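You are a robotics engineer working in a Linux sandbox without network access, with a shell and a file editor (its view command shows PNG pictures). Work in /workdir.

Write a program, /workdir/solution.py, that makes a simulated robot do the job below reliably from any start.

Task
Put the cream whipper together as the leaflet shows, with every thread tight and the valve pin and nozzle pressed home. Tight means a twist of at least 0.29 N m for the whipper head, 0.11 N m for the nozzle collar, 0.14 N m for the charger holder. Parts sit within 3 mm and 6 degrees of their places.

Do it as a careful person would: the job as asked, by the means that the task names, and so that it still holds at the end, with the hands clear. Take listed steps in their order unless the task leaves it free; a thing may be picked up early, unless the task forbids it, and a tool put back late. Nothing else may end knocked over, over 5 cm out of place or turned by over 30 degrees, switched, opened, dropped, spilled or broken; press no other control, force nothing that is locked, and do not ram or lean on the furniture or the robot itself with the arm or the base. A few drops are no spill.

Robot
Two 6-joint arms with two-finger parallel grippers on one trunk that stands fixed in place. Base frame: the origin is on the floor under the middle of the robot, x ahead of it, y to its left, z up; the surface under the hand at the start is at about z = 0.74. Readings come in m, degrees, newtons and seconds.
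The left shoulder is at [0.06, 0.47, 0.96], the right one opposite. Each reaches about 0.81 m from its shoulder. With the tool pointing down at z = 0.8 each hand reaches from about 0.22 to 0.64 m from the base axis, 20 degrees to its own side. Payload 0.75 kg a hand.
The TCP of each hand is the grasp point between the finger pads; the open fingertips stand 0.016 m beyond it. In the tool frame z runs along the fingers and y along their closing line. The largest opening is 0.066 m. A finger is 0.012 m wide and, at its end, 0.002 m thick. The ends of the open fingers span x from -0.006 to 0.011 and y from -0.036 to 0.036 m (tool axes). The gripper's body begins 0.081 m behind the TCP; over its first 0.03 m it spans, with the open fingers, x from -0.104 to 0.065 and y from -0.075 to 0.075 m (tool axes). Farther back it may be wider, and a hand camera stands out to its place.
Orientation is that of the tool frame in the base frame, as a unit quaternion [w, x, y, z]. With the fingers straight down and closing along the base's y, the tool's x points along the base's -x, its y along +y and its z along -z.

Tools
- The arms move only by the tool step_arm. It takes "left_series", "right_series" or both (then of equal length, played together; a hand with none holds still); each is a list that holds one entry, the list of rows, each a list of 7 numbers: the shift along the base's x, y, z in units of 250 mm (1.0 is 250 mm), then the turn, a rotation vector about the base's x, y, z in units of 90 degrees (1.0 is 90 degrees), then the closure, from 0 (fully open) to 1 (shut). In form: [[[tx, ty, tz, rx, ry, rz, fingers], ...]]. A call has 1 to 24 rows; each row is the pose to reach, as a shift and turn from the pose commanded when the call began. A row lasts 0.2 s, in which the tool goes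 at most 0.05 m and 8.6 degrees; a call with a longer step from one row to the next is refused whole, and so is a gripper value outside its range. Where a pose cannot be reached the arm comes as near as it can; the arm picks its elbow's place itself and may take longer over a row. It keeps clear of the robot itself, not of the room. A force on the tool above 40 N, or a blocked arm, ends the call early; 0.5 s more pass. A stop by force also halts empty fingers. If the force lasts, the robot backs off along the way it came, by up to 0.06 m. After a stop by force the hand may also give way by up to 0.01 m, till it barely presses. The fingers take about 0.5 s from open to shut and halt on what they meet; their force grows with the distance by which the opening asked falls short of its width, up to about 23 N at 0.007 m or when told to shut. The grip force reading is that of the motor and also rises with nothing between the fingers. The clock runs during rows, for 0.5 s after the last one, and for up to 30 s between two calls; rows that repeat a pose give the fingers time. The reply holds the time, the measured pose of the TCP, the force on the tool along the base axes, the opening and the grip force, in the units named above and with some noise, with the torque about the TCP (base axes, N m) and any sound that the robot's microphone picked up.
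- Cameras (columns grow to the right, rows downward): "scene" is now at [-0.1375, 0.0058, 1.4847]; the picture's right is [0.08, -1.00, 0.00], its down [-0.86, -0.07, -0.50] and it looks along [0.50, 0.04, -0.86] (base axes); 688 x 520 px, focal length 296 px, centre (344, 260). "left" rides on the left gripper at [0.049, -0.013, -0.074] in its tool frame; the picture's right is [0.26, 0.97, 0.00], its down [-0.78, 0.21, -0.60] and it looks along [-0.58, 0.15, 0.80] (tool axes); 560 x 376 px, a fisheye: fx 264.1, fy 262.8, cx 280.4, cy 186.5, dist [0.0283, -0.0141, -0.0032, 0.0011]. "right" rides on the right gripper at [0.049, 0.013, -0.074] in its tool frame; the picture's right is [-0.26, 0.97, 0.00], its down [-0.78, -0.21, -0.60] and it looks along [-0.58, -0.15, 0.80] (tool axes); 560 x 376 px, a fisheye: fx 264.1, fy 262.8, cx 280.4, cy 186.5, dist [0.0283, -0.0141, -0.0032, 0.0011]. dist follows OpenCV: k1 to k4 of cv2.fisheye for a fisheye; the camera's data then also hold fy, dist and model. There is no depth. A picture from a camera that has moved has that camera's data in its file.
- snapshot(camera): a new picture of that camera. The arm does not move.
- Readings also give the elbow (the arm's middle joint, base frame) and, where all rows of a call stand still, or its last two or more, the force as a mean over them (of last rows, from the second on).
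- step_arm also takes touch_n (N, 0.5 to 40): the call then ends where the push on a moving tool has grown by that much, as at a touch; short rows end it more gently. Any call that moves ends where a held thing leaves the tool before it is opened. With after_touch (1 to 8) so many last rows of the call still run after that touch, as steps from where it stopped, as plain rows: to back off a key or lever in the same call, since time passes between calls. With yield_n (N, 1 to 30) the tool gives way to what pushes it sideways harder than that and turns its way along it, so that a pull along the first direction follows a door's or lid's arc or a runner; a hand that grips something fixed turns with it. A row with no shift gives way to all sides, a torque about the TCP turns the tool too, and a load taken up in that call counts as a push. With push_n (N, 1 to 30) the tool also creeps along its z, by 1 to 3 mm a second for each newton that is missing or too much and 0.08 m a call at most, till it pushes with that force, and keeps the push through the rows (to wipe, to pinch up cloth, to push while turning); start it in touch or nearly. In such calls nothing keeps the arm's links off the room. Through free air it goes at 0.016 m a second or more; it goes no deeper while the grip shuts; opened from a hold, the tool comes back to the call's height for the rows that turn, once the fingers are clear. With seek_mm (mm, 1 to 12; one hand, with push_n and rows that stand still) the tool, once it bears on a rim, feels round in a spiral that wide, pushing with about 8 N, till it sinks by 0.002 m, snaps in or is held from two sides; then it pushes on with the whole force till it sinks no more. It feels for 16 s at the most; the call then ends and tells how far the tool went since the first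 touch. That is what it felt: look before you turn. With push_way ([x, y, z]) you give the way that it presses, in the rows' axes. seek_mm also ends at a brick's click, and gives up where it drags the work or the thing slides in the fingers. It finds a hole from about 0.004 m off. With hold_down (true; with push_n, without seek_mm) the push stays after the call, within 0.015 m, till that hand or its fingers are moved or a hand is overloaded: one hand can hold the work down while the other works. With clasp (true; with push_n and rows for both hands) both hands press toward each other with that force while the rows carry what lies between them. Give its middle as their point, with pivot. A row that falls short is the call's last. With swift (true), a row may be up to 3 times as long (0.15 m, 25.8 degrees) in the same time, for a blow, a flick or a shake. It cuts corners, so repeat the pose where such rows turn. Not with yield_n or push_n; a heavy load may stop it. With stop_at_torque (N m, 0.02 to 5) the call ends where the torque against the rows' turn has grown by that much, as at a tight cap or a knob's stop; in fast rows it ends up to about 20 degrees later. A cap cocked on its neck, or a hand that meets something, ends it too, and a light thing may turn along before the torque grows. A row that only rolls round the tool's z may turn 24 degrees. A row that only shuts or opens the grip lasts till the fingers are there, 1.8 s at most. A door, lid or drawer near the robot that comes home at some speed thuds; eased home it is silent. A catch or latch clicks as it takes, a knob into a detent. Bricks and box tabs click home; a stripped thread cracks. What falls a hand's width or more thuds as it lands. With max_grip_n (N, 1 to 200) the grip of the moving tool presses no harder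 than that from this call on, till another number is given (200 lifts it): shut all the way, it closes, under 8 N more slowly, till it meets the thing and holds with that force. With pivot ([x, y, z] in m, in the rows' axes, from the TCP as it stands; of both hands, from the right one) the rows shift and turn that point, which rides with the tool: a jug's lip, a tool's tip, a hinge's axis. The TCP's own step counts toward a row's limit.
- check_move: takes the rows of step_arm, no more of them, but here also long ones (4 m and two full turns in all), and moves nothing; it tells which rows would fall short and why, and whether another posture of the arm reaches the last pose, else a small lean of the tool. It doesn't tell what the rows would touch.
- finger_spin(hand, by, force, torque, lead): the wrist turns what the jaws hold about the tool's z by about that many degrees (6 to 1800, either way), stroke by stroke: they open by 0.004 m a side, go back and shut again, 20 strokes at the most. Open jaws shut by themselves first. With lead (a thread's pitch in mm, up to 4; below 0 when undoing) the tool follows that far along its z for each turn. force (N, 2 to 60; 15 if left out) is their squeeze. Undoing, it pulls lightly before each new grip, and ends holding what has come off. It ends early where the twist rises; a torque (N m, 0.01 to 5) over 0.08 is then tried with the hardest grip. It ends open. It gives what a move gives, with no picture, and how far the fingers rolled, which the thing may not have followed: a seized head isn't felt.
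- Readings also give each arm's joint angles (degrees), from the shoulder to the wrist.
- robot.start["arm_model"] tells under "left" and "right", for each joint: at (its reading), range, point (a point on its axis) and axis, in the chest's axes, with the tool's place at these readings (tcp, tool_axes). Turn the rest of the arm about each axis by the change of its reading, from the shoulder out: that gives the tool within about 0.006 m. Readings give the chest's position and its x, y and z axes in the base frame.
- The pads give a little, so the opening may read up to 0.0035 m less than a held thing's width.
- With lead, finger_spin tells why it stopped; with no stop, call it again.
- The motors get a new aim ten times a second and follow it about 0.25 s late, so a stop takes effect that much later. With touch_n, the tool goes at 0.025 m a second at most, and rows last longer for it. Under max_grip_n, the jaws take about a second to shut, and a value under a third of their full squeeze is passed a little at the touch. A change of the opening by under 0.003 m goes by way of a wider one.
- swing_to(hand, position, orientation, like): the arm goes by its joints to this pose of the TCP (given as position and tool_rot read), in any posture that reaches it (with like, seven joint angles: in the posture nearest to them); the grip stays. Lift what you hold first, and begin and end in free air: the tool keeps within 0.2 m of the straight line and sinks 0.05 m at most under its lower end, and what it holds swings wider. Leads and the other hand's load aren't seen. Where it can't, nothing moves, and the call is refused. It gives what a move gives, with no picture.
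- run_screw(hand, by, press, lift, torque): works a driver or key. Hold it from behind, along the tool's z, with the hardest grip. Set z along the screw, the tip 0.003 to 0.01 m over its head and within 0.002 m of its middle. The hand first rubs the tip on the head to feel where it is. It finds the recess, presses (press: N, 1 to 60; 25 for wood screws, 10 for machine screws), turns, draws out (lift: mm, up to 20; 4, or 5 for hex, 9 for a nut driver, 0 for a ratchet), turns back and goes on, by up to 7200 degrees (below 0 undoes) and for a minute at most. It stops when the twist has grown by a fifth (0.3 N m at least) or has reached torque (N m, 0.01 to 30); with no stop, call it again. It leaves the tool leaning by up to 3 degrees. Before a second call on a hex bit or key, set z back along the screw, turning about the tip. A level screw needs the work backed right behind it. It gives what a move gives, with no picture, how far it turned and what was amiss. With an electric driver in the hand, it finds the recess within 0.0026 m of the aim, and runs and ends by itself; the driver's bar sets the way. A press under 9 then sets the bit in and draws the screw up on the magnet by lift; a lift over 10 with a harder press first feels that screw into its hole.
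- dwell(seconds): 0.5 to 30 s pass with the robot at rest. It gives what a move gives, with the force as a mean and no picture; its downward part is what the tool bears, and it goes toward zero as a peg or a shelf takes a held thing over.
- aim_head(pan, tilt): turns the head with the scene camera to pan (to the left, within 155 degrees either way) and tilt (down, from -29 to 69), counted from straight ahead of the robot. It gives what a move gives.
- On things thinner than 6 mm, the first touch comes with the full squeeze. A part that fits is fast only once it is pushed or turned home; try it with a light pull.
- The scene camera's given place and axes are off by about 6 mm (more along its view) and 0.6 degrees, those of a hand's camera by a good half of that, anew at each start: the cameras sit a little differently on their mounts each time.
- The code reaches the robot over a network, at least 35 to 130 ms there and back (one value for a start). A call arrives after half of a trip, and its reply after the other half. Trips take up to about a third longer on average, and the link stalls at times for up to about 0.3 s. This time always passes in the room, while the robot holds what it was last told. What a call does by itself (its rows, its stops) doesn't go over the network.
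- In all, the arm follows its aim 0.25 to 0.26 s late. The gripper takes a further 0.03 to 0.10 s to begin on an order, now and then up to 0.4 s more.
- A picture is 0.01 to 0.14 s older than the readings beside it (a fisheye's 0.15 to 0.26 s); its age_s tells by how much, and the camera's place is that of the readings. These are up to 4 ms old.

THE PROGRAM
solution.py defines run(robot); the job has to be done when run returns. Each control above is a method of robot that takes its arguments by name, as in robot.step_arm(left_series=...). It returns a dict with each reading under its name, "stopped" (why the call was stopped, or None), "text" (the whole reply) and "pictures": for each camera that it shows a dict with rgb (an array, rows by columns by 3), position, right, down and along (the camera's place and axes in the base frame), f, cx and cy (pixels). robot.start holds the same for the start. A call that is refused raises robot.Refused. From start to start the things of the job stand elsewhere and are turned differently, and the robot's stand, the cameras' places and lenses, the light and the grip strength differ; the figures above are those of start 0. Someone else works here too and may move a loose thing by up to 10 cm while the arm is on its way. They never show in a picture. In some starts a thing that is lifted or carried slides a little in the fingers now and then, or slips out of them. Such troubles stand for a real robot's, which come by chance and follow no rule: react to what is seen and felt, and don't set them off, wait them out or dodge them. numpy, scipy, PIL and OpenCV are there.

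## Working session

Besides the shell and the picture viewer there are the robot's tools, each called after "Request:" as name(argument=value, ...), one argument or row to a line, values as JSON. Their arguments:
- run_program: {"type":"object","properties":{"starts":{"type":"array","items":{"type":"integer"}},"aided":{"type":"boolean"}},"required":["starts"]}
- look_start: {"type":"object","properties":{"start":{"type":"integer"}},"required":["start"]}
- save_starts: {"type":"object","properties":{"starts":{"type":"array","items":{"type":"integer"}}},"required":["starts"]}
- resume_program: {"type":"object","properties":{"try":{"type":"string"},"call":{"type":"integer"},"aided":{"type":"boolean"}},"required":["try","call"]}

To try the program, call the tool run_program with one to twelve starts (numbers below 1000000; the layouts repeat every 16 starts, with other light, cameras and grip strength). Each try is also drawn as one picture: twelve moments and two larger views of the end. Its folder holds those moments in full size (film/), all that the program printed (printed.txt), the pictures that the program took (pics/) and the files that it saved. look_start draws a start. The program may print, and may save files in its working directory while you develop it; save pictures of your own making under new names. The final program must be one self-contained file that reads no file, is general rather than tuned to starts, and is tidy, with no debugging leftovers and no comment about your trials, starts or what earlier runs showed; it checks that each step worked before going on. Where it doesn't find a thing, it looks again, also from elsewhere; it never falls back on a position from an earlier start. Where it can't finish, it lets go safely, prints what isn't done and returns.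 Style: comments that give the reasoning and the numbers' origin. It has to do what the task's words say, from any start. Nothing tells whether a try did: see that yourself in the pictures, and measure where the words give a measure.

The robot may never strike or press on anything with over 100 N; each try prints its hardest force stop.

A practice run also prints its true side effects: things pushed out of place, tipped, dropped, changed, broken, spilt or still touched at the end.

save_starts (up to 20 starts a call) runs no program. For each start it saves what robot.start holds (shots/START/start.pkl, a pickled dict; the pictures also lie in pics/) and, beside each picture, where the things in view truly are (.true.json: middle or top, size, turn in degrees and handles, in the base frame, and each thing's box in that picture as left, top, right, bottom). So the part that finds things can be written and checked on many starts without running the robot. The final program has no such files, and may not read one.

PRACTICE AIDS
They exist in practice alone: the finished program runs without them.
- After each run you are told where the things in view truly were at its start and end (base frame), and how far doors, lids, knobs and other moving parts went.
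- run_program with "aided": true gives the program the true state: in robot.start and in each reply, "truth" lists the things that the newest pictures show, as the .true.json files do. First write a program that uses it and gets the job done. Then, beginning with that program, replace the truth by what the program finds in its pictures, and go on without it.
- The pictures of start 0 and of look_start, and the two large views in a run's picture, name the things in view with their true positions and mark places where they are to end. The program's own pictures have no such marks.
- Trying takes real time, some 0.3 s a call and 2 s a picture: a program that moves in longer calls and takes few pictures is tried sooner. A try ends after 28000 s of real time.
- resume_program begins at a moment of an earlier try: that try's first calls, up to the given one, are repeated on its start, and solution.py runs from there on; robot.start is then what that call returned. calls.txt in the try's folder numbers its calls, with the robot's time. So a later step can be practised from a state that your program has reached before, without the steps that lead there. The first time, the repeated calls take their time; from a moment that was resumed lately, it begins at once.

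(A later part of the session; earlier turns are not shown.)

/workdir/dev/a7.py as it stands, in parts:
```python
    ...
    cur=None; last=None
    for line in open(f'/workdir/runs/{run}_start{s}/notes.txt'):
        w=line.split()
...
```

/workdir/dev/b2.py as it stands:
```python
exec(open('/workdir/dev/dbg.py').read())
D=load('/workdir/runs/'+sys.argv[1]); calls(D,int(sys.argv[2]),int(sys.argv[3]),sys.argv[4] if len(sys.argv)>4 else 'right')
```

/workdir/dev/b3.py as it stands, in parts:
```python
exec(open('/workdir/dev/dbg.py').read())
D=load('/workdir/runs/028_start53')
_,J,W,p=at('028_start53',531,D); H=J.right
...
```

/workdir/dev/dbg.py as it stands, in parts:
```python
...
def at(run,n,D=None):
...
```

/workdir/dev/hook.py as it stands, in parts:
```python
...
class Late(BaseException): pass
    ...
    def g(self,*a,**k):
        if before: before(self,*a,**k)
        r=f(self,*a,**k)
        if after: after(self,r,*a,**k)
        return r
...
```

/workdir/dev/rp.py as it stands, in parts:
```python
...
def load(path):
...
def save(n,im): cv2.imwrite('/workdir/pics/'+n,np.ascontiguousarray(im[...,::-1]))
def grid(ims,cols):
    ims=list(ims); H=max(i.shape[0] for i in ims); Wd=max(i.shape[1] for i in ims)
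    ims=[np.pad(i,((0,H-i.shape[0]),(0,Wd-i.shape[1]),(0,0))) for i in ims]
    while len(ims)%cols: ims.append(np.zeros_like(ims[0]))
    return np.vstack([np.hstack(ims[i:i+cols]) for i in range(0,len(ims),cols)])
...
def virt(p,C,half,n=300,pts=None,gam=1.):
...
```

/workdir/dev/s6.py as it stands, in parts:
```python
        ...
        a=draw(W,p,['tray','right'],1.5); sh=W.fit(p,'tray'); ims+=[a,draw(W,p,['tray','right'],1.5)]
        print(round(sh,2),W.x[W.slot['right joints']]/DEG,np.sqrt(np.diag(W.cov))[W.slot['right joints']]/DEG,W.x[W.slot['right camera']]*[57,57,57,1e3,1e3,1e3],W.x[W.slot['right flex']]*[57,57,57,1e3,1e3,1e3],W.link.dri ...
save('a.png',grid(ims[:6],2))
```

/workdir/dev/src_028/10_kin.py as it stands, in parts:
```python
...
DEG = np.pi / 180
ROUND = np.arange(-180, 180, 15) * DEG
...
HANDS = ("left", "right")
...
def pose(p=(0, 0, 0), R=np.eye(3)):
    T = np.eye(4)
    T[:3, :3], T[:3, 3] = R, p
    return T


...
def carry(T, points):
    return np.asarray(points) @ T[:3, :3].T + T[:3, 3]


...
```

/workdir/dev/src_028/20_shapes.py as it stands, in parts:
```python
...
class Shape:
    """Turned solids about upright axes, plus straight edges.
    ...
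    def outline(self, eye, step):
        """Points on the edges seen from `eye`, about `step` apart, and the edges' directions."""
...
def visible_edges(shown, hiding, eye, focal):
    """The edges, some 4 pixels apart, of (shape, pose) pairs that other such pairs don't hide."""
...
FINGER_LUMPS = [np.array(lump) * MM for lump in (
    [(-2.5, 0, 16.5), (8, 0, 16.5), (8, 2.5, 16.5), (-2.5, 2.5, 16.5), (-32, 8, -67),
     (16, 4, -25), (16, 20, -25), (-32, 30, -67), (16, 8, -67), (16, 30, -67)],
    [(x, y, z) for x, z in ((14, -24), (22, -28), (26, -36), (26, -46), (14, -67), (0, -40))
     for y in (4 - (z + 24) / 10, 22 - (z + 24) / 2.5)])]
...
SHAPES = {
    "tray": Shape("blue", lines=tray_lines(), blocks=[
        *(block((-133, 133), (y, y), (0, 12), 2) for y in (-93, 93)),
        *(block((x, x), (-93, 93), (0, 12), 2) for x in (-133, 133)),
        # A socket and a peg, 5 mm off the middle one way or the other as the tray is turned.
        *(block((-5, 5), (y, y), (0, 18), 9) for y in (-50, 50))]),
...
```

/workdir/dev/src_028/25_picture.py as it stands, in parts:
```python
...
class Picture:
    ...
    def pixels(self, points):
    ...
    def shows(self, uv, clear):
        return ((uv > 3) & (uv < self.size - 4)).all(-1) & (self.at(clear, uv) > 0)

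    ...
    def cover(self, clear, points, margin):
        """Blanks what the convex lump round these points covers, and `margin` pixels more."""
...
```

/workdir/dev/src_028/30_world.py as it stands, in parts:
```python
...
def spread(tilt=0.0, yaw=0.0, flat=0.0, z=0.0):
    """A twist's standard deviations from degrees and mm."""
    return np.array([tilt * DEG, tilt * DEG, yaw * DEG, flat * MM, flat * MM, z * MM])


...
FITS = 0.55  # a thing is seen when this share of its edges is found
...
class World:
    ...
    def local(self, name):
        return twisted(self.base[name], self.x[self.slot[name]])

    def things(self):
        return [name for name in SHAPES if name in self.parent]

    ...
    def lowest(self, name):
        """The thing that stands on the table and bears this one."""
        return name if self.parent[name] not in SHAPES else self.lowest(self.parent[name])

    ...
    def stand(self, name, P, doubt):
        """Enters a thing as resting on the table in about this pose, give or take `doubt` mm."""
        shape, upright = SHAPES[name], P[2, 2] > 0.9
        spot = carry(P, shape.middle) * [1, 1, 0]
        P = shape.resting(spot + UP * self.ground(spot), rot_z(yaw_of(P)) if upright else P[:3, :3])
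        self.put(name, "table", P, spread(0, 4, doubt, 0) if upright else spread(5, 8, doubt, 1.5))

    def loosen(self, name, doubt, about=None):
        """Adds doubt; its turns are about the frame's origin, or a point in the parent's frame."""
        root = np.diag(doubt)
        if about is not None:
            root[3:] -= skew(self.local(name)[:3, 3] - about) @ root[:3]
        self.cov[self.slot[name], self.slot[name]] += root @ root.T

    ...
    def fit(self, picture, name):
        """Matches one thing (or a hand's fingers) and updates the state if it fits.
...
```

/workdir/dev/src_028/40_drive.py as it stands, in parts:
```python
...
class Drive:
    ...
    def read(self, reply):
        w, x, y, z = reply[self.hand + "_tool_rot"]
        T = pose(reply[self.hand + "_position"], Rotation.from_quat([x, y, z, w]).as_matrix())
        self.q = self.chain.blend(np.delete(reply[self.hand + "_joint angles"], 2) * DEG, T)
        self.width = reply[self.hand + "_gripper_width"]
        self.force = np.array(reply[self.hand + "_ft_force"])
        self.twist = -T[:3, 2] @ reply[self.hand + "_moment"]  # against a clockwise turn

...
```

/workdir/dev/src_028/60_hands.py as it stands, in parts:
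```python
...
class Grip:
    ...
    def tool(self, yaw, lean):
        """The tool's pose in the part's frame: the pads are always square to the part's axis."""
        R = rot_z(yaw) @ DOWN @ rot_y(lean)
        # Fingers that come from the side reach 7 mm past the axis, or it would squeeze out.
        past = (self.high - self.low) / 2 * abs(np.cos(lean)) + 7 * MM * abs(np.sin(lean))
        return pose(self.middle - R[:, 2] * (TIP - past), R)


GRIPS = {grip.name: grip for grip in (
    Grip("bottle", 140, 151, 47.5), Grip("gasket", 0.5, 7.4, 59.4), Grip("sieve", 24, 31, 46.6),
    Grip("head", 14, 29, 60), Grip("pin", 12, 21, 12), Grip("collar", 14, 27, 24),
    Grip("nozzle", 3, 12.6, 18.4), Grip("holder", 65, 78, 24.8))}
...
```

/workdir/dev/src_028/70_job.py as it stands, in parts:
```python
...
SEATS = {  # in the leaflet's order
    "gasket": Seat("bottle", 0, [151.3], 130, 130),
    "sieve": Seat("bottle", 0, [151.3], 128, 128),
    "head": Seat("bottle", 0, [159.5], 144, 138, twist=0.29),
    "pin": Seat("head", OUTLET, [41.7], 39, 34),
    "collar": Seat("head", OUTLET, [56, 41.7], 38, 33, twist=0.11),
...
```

```bash
cd /workdir/dev; export OMP_NUM_THREADS=1 OPENBLAS_NUM_THREADS=1; cat > b5.py <<'EOF'
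# run:call:name ... -> crops with the fitted outline, hits green / misses red
exec(open('/workdir/dev/dbg.py').read().replace('def at(','def at(') )
ims=[]; DD={}
for a in sys.argv[1:]:
    s,n,name=a.split(':'); run='028_start'+s if '_' not in s else s; n=int(n)
    if run not in DD: DD={run:load('/workdir/runs/'+run)}
    _,J,W,p=at(run,n,DD[run])
    for o in W.things():
        if o!=name and o!='leaflet': W.fit(p,o)
    W.loosen(W.lowest(name),spread(0,0,3,0)); FITS=0.2; sh=W.fit(p,name); FITS=.55
    C=carry(W.pose(name),SHAPES[name].middle); half=max(SHAPES[name].height,2*SHAPES[name].radius)*.75
    pts,_=W.outline(p,name); pts=carry(W.pose(name),pts); uv=p.pixels(pts); ok=p.shows(uv,p.clear); tint=p.at(p.tints[SHAPES[name].colour],uv)
    im=virt(p,C,half,260,gam=.7); cv2.putText(im,'%s sh%.2f tint%.2f'%(a,sh,tint[ok].mean()),(3,14),0,.45,(255,255,0),1); ims.append(im)
    rgb=p.rgb; 
    if SHAPES[name].colour: p.rgb=np.where(p.colours[SHAPES[name].colour][...,None],rgb//2+np.uint8([100,0,100]),rgb)
    ims.append(virt(p,C,half,260,pts[ok],gam=.7))
save('a.png',grid(ims,6))
EOF
python3 b5.py 48:580:collar 48:652:collar 54:501:collar 58:407:collar 58:410:collar 58:448:collar 55:406:pin 55:408:pin 55:452:pin 56:394:pin 56:461:pin 57:421:pin; python3 b2.py 028_start48 268 274 left
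```

```text
268 snap left
269 step_ 3 [408.3 242.1 793.9] [ 33.22  29.89 101.19  -0.04  52.09   2.4 ] a-q [ 0.02 -2.67 -0.3  -0.02  1.13  0.09] F [-1.3, 0.2, 2.1] w 0.0659 
270 step_ 6 [407.1 242.6 776.2] [ 33.23  31.98 101.73   0.04  49.52   2.37] a-q [-0.13 -2.49 -0.47  0.08  2.56 -0.08] F [1.1, -1.1, 2.1] w 0.0659 
271 step_ 3 [407.2 242.4 776. ] [ 33.17  32.01 101.73   0.23  49.45   2.14] a-q [ 0.05 -0.18 -0.17 -0.09 -0.    0.14] F [-1.4, 0.3, 7.0] w 0.0588 
272 step_ 4 [407.4 242.1 803.9] [ 33.21  28.42 101.4    0.17  53.07   2.24] a-q [ 0.01  3.41  0.15 -0.02 -3.62  0.04] F [2.8, -2.3, -0.1] w 0.0106 
273 step_ 3 [407.8 241.5 805.8] [ 33.24  28.31 101.14   0.18  53.47   2.25] a-q [-0.07 -1.36 -0.54  0.05 -0.31  0.03] F [-0.4, 0.3, -3.2] w 0.0205 
274 step_ 17 [408.2 242.3 881.7] [33.18 20.37 97.31  0.03 65.14  2.31] a-q [ -0.01   6.58   3.29   0.21 -11.99  -0.04] F [1.3, -0.8, -3.0] w 0.0205 
```

View /workdir/pics/a.png

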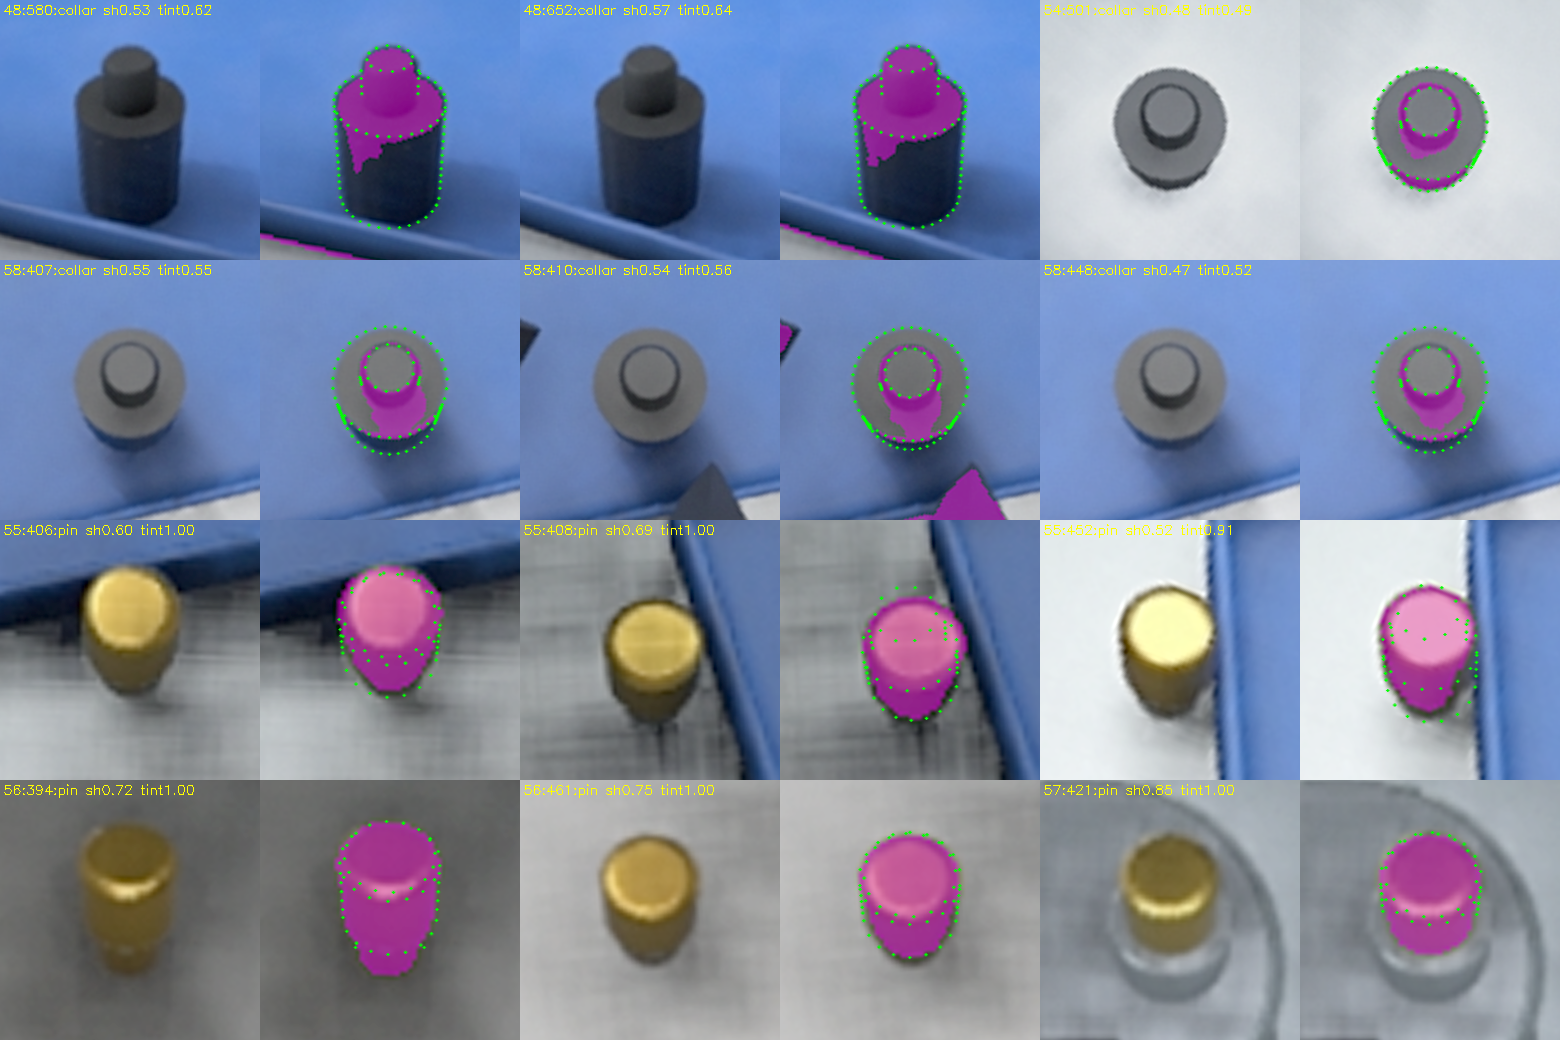

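```bash
cd /workdir/dev; export OMP_NUM_THREADS=1 OPENBLAS_NUM_THREADS=1; grep -H "pin" ../runs/028_start{48,59}/notes.txt | grep "choose\|take\|lifted" | cut -d/ -f3- | cut -c1-150 | sed 's/notes.txt//' | head -40; python3 b5.py 56:564:pin 56:491:pin 56:495:pin 56:541:pin 56:556:pin 56:511:pin 56:400:pin 56:458:pin 56:568:pin
```

```text
028_start48/:488 179s 32m take right pin [-180.   75.]
028_start48/:491 180s 33m   choose True [0.85 0.58] pin est[393   9 744] t91 true[385  15 746] t90 y5
028_start48/:510 183s 33m   choose True [0.86 0.63] pin est[387 -30 744] t85 true[380 -25 746] t90 y-77
028_start48/:511 184s 34m take right pin [-180.   45.]
028_start48/:513 186s 34m   choose True [0.89 0.64] pin est[387 -30 744] t86 true[380 -25 746] t90 y-77
028_start48/:537 188s 34m   choose True [0.83 0.72] pin est[419 -60 751] t0 true[412 -55 751] t0 y-7
028_start48/:539 189s 35m take right pin [-30. -15.]
028_start48/:541 190s 35m   choose True [0.83 0.72] pin est[419 -60 751] t0 true[412 -55 751] t0 y-7
028_start59/:343 115s 26m take left pin [  0. -90.]
028_start59/:346 115s 27m   choose True [0.95 0.53] pin est[342 222 747] t97 true[337 221 746] t90 y-91
028_start59/:372 118s 27m   choose True [0.88 0.68] pin est[289  30 746] t92 true[283  29 746] t90 y44
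028_start59/:373 119s 27m take right pin [  0. -90.]
028_start59/:375 120s 28m   choose False [0. 0.] pin est[289  30 746] t92 true[324 -33 746] t90 y43
028_start59/:375 121s 28m   choose False [0. 0. 0.] pin est[289  30 746] t92 true[324 -33 746] t90 y43
028_start59/:375 121s 28m TROUBLE the pin is not where it was @ mount fetch shift relocate take examine
028_start59/:409 130s 29m take right pin [  0. -90.]
028_start59/:411 131s 29m   choose True [0.89 0.45] pin est[331 -34 746] t92 true[324 -33 746] t90 y43
028_start59/:429 134s 30m   choose True [0.91 0.71] pin est[300 -53 746] t92 true[293 -54 746] t90 y76
028_start59/:430 136s 30m take right pin [  0. -90.]
028_start59/:432 137s 30m   choose True [0.95 0.53] pin est[300 -53 746] t94 true[293 -54 746] t90 y76
028_start59/:450 139s 31m   choose True [0.93 0.73] pin est[291 -22 746] t92 true[284 -22 746] t90 y60
028_start59/:451 139s 31m take right pin [-180.   45.]
028_start59/:454 141s 31m   choose True [0.84 0.6 ] pin est[294 -23 747] t90 true[284 -22 746] t90 y60
028_start59/:476 143s 32m   choose True [0.82 0.7 ] pin est[301 -40 752] t0 true[294 -40 751] t0 y-95
028_start59/:477 144s 32m take right pin [-105.    0.]
028_start59/:479 145s 32m   choose True [0.82 0.73] pin est[300 -41 752] t0 true[294 -40 751] t0 y-95
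```

View /workdir/pics/a.png

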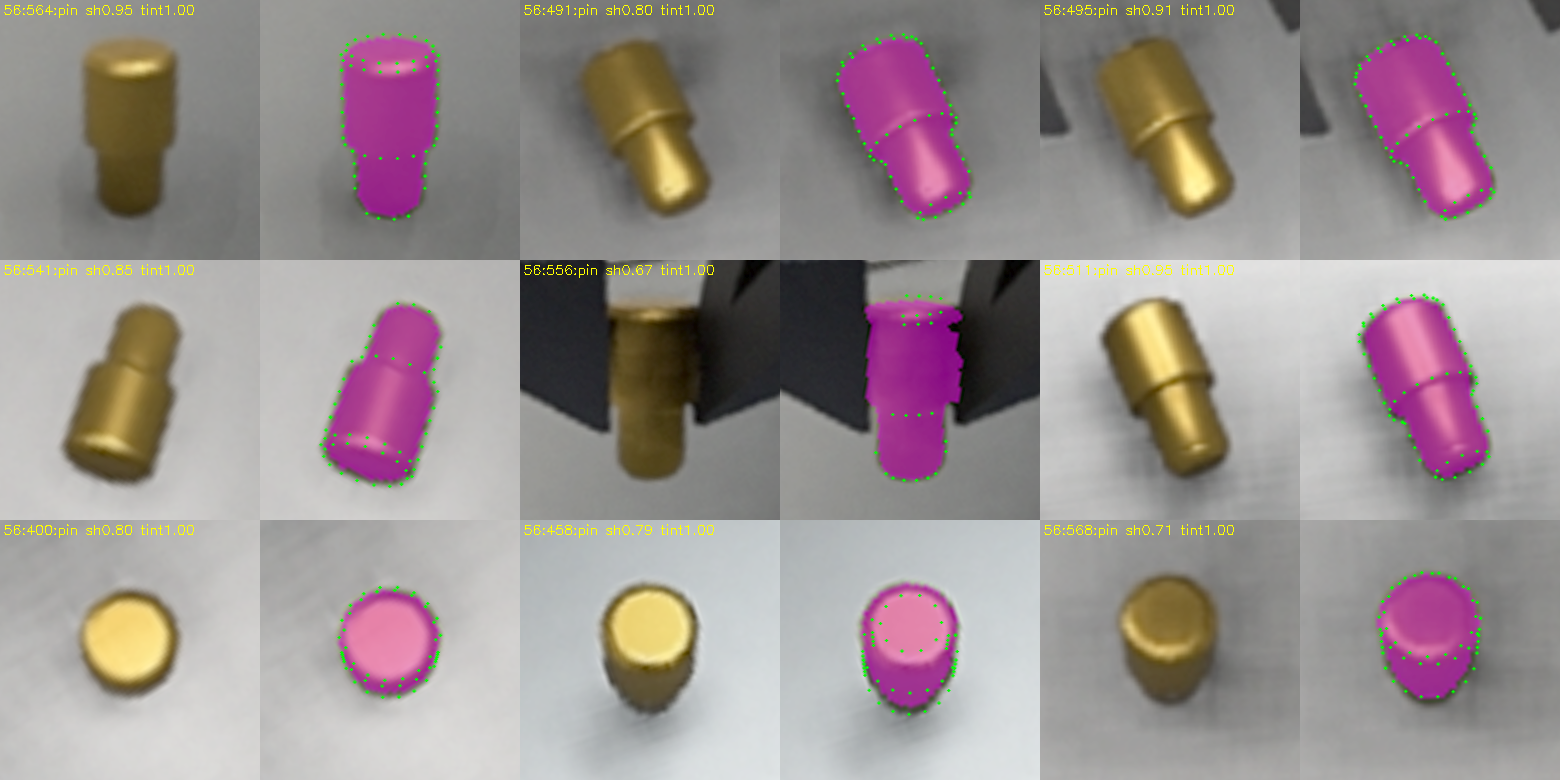

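```bash
cd /workdir/dev; export OMP_NUM_THREADS=1 OPENBLAS_NUM_THREADS=1; cat > b6.py <<'EOF'
exec(open('/workdir/dev/dbg.py').read())
import copy
S=[]
for s in (48,49,51,52,53,54,55,56,57,58,59):
    run='028_start%d'%s; D=load('/workdir/runs/'+run); ns=set()
    for l in open('/workdir/runs/%s/notes.txt'%run):
        if '*pin' in l or ('choose' in l and 'pin est' in l): ns.add(int(l.split()[0]))
    ns=sorted(ns); ns=ns[:14] if s!=56 else [394,400,403,463,466,487,491,541,564,568]
    for n in ns:
        _,J,W,p=at(run,n,D); t=[t for t in D['log'][n-2]['r'].get('truth',[])+D['log'][n-1]['r'].get('truth',[]) if t['name']=='valve pin']
        if not t: continue
        if W.parent['pin']=='table' and t[-1]['tilt']<10: W.stand('pin',pose(carry(W.local('pin'),SHAPES['pin'].middle)),3)
        elif W.parent['pin']=='table' and abs(W.pose('pin')[2,2])>.5: continue
        else: W.loosen('pin',spread(1,1,1,1))
        for o in W.things():
            if o not in('pin','leaflet'): W.fit(p,o)
        del p.rgb; p.colours={'blue':p.colours['blue']}; p.tints={'brass':p.tints['brass']}
        S.append((s,n,W,p,W.x.copy(),W.cov.copy(),W.parent['pin'],t[-1]['tilt']))
    del D
print(len(S))
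def prof(foot=3.6,stem=4.6,step=9.8,R=6,sh=21.1,top=5.4,H=22,cs='cs',c2='c',c3='c'):
    return Shape('brass',[(0,0,[(0,0,''),(foot,0,'c'),(stem,1,'s'),(stem,step,''),(R,step,cs),(R,sh,c2),(top,H,c3),(0,H,'')])])
FITS=.3
def ev(**k):
    SHAPES['pin']=prof(**k); out=[]
    for s,n,W,p,x,cov,par,t in S:
        W.x,W.cov=x.copy(),cov.copy(); out.append(W.fit(p,'pin'))
    out=np.array(out); ok=out>0; g=lambda f:np.array([f(e) for e in S])&ok
    print(k,'mean %.3f p10 %.2f min %.2f'%(out[ok].mean(),np.percentile(out[ok],10),out[ok].min()),'table %.2f lying %.2f hand %.2f seat %.2f'%tuple(out[g(f)].mean() for f in (lambda e:e[6]=='table' and e[7]<10,lambda e:e[6]=='table' and e[7]>10,lambda e:e[6] in HANDS,lambda e:e[6]=='head')),flush=True)
    return out
ev()
for k in (dict(top=5.0),dict(top=4.7),dict(top=4.9,sh=20.8),dict(top=4.9,sh=21.4),dict(c3=''),dict(c2='',top=5.7),dict(top=4.9,R=5.85),dict(top=4.9,stem=4.3),dict(top=4.9,foot=3.2),dict(top=4.9,step=10.5),dict(top=4.9,cs='s'),dict(top=4.9,step=9.2)): ev(**k)
EOF
time python3 b6.py
```

```text
127
{} mean 0.822 p10 0.70 min 0.46 table 0.79 lying 0.82 hand 0.86 seat 0.80
{'top': 5.0} mean 0.807 p10 0.65 min 0.45 table 0.77 lying 0.83 hand 0.83 seat 0.80
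{'top': 4.7} mean 0.803 p10 0.63 min 0.47 table 0.80 lying 0.81 hand 0.80 seat 0.79
{'top': 4.9, 'sh': 20.8} mean 0.808 p10 0.68 min 0.49 table 0.77 lying 0.81 hand 0.84 seat 0.82
{'top': 4.9, 'sh': 21.4} mean 0.797 p10 0.66 min 0.43 table 0.78 lying 0.83 hand 0.80 seat 0.76
{'c3': ''} mean 0.826 p10 0.59 min 0.38 table 0.79 lying 0.85 hand 0.85 seat 0.81
{'c2': '', 'top': 5.7} mean 0.832 p10 0.68 min 0.45 table 0.82 lying 0.84 hand 0.83 seat 0.88
{'top': 4.9, 'R': 5.85} mean 0.814 p10 0.68 min 0.41 table 0.79 lying 0.81 hand 0.84 seat 0.80
{'top': 4.9, 'stem': 4.3} mean 0.802 p10 0.67 min 0.45 table 0.78 lying 0.83 hand 0.81 seat 0.78
{'top': 4.9, 'foot': 3.2} mean 0.797 p10 0.67 min 0.44 table 0.77 lying 0.82 hand 0.81 seat 0.77
{'top': 4.9, 'step': 10.5} mean 0.796 p10 0.63 min 0.51 table 0.76 lying 0.81 hand 0.82 seat 0.81
{'top': 4.9, 'cs': 's'} mean 0.812 p10 0.68 min 0.47 table 0.78 lying 0.83 hand 0.85 seat 0.73
{'top': 4.9, 'step': 9.2} mean 0.795 p10 0.66 min 0.37 table 0.77 lying 0.79 hand 0.82 seat 0.80
real	2m55.096s
user	2m52.825s
sys	0m2.817s
```

```bash
cd /workdir/dev; export OMP_NUM_THREADS=1 OPENBLAS_NUM_THREADS=1; grep -v search ../runs/028_start50/notes.txt | awk '$1>=28 && $1<=45' | cut -c1-170; cat > b3.py <<'EOF'
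exec(open('/workdir/dev/dbg.py').read())
D=load('/workdir/runs/028_start50')
for k in range(37,46):
    e=D['log'][k-1]; r=e['r']; t=[(t['centre'],t['tilt']) for t in r.get('truth',[]) if t['name']=='whipper bottle']
    print(k,e['tool'],r.get('time_s'),r.get('right_position'),r.get('right_gripper_width'),r.get('right_grasp_force'),t)
    if k==41: print((np.array(e['a']['right_series'][0])[:,:6]*[250,250,250,90,90,90]).round(0))
EOF
python3 b3.py; grep -h "left the tool\|not in the grip\|thud" ../runs/0*/notes.txt ../runs/0*/printed.txt -l | sort | tr '\n' ' '
```

```text
30 35s 3m    tray est[461  29 745] t0 true[460  30 749] t0 y-90
30 35s 3m    leaflet est[ 718 -233  866] t0 true[ 714 -221  873] t0 y-96
30 35s 3m    bottle est[ 454 -289  815] t0 true[ 453 -290  816] t0 y-126
30 35s 3m    gasket est[420 108 747] t0 true[420 110 748] t0 y-90
30 35s 3m    sieve est[519 108 759] t0 true[518 109 760] t0 y-111
30 35s 3m    head est[ 519 -179  761] t0 y-96 true[ 521 -178  762] t0 y-94
30 35s 3m    pin est[295  31 750] t0 true[295  31 751] t0 y-149
30 35s 3m    collar est[301  76 758] t0 true[299  77 760] t0 y152
30 35s 3m    nozzle est[ 330 -250  754] t0 true[ 328 -250  755] t0 y-131
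30 35s 3m    holder est[ 441 -167  782] t0 true[ 439 -166  783] t0 y-174
30 35s 3m ===== gasket
30 35s 3m relocate bottle
30 36s 3m take right bottle [15.  0.]
32 37s 4m   look r rig 1.00 hol 1.00
32 37s 4m   choose True [0.89] bottle est[ 454 -291  815] t0 true[ 453 -290  816] t0 y-126
35 37s 4m   look r *bot 0.89 hol 0.98
38 37s 4m   taken w 47.4 miss [ 0.8 -0.3  0.1]
40 38s 4m   look r *bot 0.89 hol 1.00
40 38s 4m   lifted [  0.3  -0.6 156.6] axis [ 0.  0. -1.]
41 38s 4m HEARD thud
41 38s 4m STOP stopped in row 11 (right hand): the held thing left the tool; the commanded pose is now the measured one
41 38s 4m TROUBLE the right arm was stopped: stopped in row 11 (right hand): the held thing left the tool; the commanded pose is now the measured one @ arrange relocate s
42 38s 4m HEARD thud, thud
37 step_arm 97.2 [0.4535, -0.2892, 0.8981] 0.0621 0.1 [([0.453, -0.29, 0.816], 0)]
38 step_arm 98.6 [0.4536, -0.2894, 0.898] 0.0474 32.9 [([0.453, -0.29, 0.816], 0)]
39 step_arm 100.0 [0.4524, -0.2895, 0.9191] 0.0474 32.7 [([0.452, -0.29, 0.837], 0)]
40 snapshot None None None None [([0.452, -0.29, 0.837], 0)]
41 step_arm 103.6 [0.3368, -0.142, 1.0023] 0.0 25.6 [([0.253, -0.194, 0.773], 91)]
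[[   1.    0.   30.   -0.    0.    0.]
 [  -1.   -0.   62.   -0.    0.    1.]
 [  -6.    2.   89.   -0.    0.    1.]
 [ -22.   29.   86.   -0.    0.    6.]
 [ -40.   56.   87.   -0.    0.   11.]
 [ -59.   81.   88.   -0.    0.   16.]
 [ -79.  105.   88.   -0.    0.   21.]
 [-102.  126.   89.   -0.    0.   26.]
 [-126.  147.   89.   -0.    0.   30.]
 [-126.  152.   49.   -1.    2.   31.]
 [-126.  153.   18.   -1.    2.   31.]
 [-127.  151.  -14.   -1.    2.   30.]
 [-127.  151.  -14.   -1.    2.   30.]
 [-127.  151.  -14.   -1.    2.   30.]]
42 step_arm 104.8 [0.3371, -0.1423, 1.0034] 0.0 25.6 [([-0.105, -0.438, 0.035], 90)]
43 step_arm 106.0 [0.3372, -0.1423, 1.0038] 0.0 25.4 [([-0.469, -0.769, 0.033], 90)]
44 step_arm 107.4 [0.3373, -0.1423, 1.0042] 0.0099 0.0 [([-0.48, -0.761, 0.033], 90)]
45 step_arm 111.4 [0.3379, -0.1432, 1.0849] 0.0099 0.0 [([-0.479, -0.754, 0.033], 90)]
../runs/013_start3/printed.txt ../runs/018_start15/notes.txt ../runs/018_start15/printed.txt ../runs/020_start1/notes.txt ../runs/020_start1/printed.txt ../runs/020_start21/notes.txt ../runs/025_start35/notes.txt ../runs/025_start35/printed.txt ../runs/025_start38/notes.txt ../runs/025_start38/printed.txt ../runs/028_start48/notes.txt ../runs/028_start48/printed.txt ../runs/028_start50/notes.txt ../runs/028_start50/printed.txt ../runs/028_start53/notes.txt ../runs/028_start53/printed.txt ../runs/028_start55/notes.txt ../runs/028_start55/printed.txt 
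```

View /workdir/runs/028_start50/film.png

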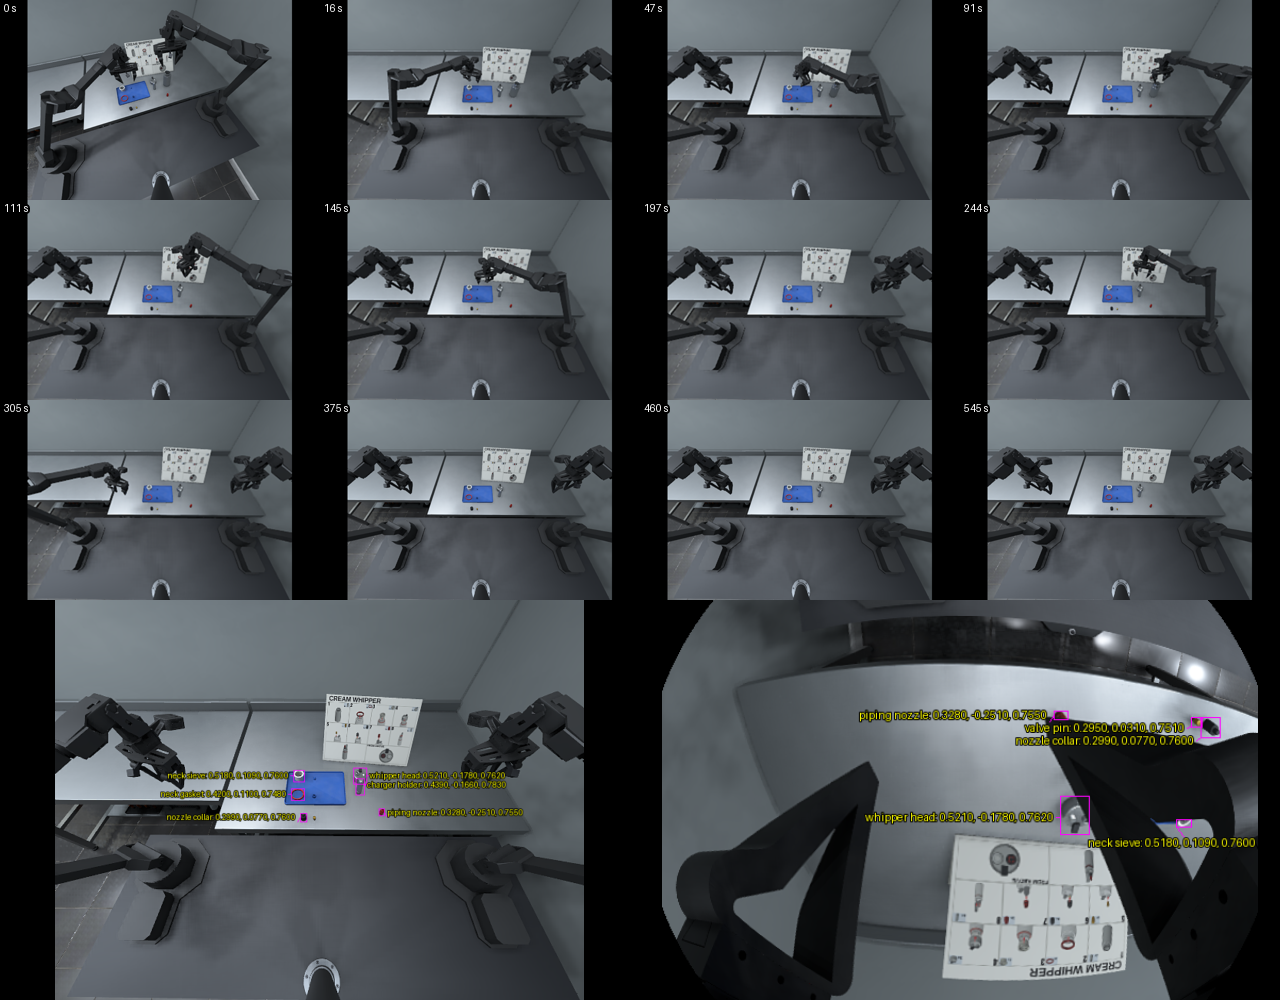

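```bash
cd /workdir/dev; export OMP_NUM_THREADS=1 OPENBLAS_NUM_THREADS=1; cat > b7.py <<'EOF'
exec(open('/workdir/dev/dbg.py').read())
run='028_start49'; D=load('/workdir/runs/'+run); _,J,W,p=at(run,712,D); cam=W.local('right camera'); base0=p.clear*0+1
v,u=np.indices(p.clear.shape); base0[np.hypot(u-p.centre[0],v-p.centre[1])>1.06*p.focal[0]]=0
order=list(SEATS)
for name in ('pin','collar','nozzle','holder'):
  seat=SEATS[name]; g=GRIPS[name]; stack=['bottle']+order[:order.index(name)]
  for lean in (0,-15)[:1+(not seat.twist)]:
    for h in (seat.rims[0]+.03,seat.rims[0]+.01,seat.rims[0]-.004,seat.rims[-1]-.004):
      out=[]
      for yaw in ROUND[::2]:
        P=W.pose(seat.base)@pose([seat.aside,0,h]) if seat.base=='head' else pose(carry(W.pose('collar'),[0,0,h]),W.pose('head')[:3,:3])
        T=P@g.tool(yaw,lean*DEG); p.pose=T@cam; clear=base0.copy()
        for side in (-1,1):
            for lump in FINGER_LUMPS: p.cover(clear,carry(T,(lump+[0,g.width/2-.0007,0])*[1,side,1]),3)
        hid=[(SHAPES[n],W.pose(n)) for n in stack]+[(SHAPES[name],P)]; fr=[]
        for n in (seat.base,'head','bottle')[seat.base=='head':]:
            pts,_=visible_edges([(SHAPES[n],W.pose(n))],hid,p.pose[:3,3],p.focal[0]); s=p.shows(p.pixels(pts),clear) if len(pts) else np.zeros(0)
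            fr.append('%2d'%(100*s.sum()/max(len(s),33)))
        out.append('/'.join(fr))
      print(name,lean,'h%3d'%(h*1000),' '.join(out))
EOF
python3 b7.py; grep -h "choose.*sieve est" ../runs/028_start*/notes.txt | awk '{print $5,$6,$7}' | sort | uniq -c | sort -k3 | head -8
```

```text
pin 0 h 71 99/100 97/100 97/100 95/100 92/100 79/100 81/100 74/100 77/100 87/100 89/100 98/100
pin 0 h 51 92/100 91/100 91/100 90/100 79/100 72/100 70/100 63/100 66/100 80/100 80/100 90/100
pin 0 h 37 84/100 83/100 81/100 79/100 65/100 59/100 59/100 52/100 56/100 66/100 66/100 77/100
pin 0 h 37 84/100 83/100 81/100 79/100 65/100 59/100 59/100 52/100 56/100 66/100 66/100 77/100
pin -15 h 71 96/28 97/32 98/47 100/81 98/93 95/100 92/100 90/100 95/100 97/100 100/77 98/46
pin -15 h 51 98/44 97/45 97/71 96/88 92/98 82/100 83/100 73/100 79/100 88/100 90/90 99/66
pin -15 h 37 88/57 88/60 87/84 84/92 74/100 67/100 65/100 56/100 62/100 71/100 76/97 84/78
pin -15 h 37 88/57 88/60 87/84 84/92 74/100 67/100 65/100 56/100 62/100 71/100 76/97 84/78
collar 0 h 86 100/100 100/100 99/100 96/100 95/100 86/100 90/100 86/100 94/100 97/100 97/100 100/100
collar 0 h 66 100/100 98/100 96/100 94/100 86/100 82/100 80/100 76/100 85/100 94/100 92/100 100/100
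collar 0 h 52 97/100 96/100 94/100 92/100 79/100 75/100 68/100 67/100 70/100 87/100 86/100 90/100
collar 0 h 37 94/100 94/100 92/100 87/100 70/100 68/100 60/100 60/100 64/100 72/100 76/100 85/100
nozzle 0 h 68 100/100/100 98/100/100 98/100/100 97/95/100 100/94/100 98/82/100 100/86/100 100/81/100 100/87/100 100/95/100 100/95/100 100/100/100
nozzle 0 h 48 94/100/100 94/100/100 94/96/100 94/93/100 94/88/100 94/73/100 94/79/100 94/65/100 94/73/100 94/90/100 94/88/100 94/100/100
nozzle 0 h 34 75/98/100 77/97/100 73/96/100 73/92/100 76/82/100 75/68/100 76/71/100 77/61/100 75/64/100 75/85/100 77/85/100 75/97/100
nozzle 0 h 34 75/98/100 77/97/100 73/96/100 73/92/100 76/82/100 75/68/100 76/71/100 77/61/100 75/64/100 75/85/100 77/85/100 75/97/100
nozzle -15 h 68 100/87/14 100/88/18 100/95/34 100/100/63 100/100/89 100/100/98 100/100/100 100/100/100 100/100/100 100/100/92 100/100/56 100/94/26
nozzle -15 h 48 97/95/25 97/95/29 97/96/46 98/100/81 97/96/93 97/92/100 97/93/100 97/88/100 98/95/100 98/97/98 98/100/77 98/97/44
nozzle -15 h 34 85/97/37 85/97/37 86/100/60 85/97/87 85/95/97 85/85/100 85/88/100 85/74/100 84/87/100 86/91/100 85/93/86 86/100/57
nozzle -15 h 34 85/97/37 85/97/37 86/100/60 85/97/87 85/95/97 85/85/100 85/88/100 85/74/100 84/87/100 86/91/100 85/93/86 86/100/57
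holder 0 h 74 98/100 100/100 100/100 100/100 100/100 100/100 100/100 100/100 100/100 97/100 100/100 100/100
holder 0 h 54 95/100 98/100 100/100 100/100 100/100 100/100 100/100 100/100 100/100 94/100 97/100 100/100
holder 0 h 40 89/100 92/100 100/100 98/100 100/100 100/100 100/100 100/100 100/100 86/100 98/100 98/100
holder 0 h 40 89/100 92/100 100/100 98/100 100/100 100/100 100/100 100/100 100/100 86/100 98/100 98/100
      1 True [0.87 0.43]
      1 True [0.91 0.47]
      1 True [0.91 0.53]
      1 True [0.93 0.42]
      1 True [0.93 0.45]
      1 True [0.93 0.47]
      1 True [0.94 0.38]
      1 True [0.94 0.47]
```

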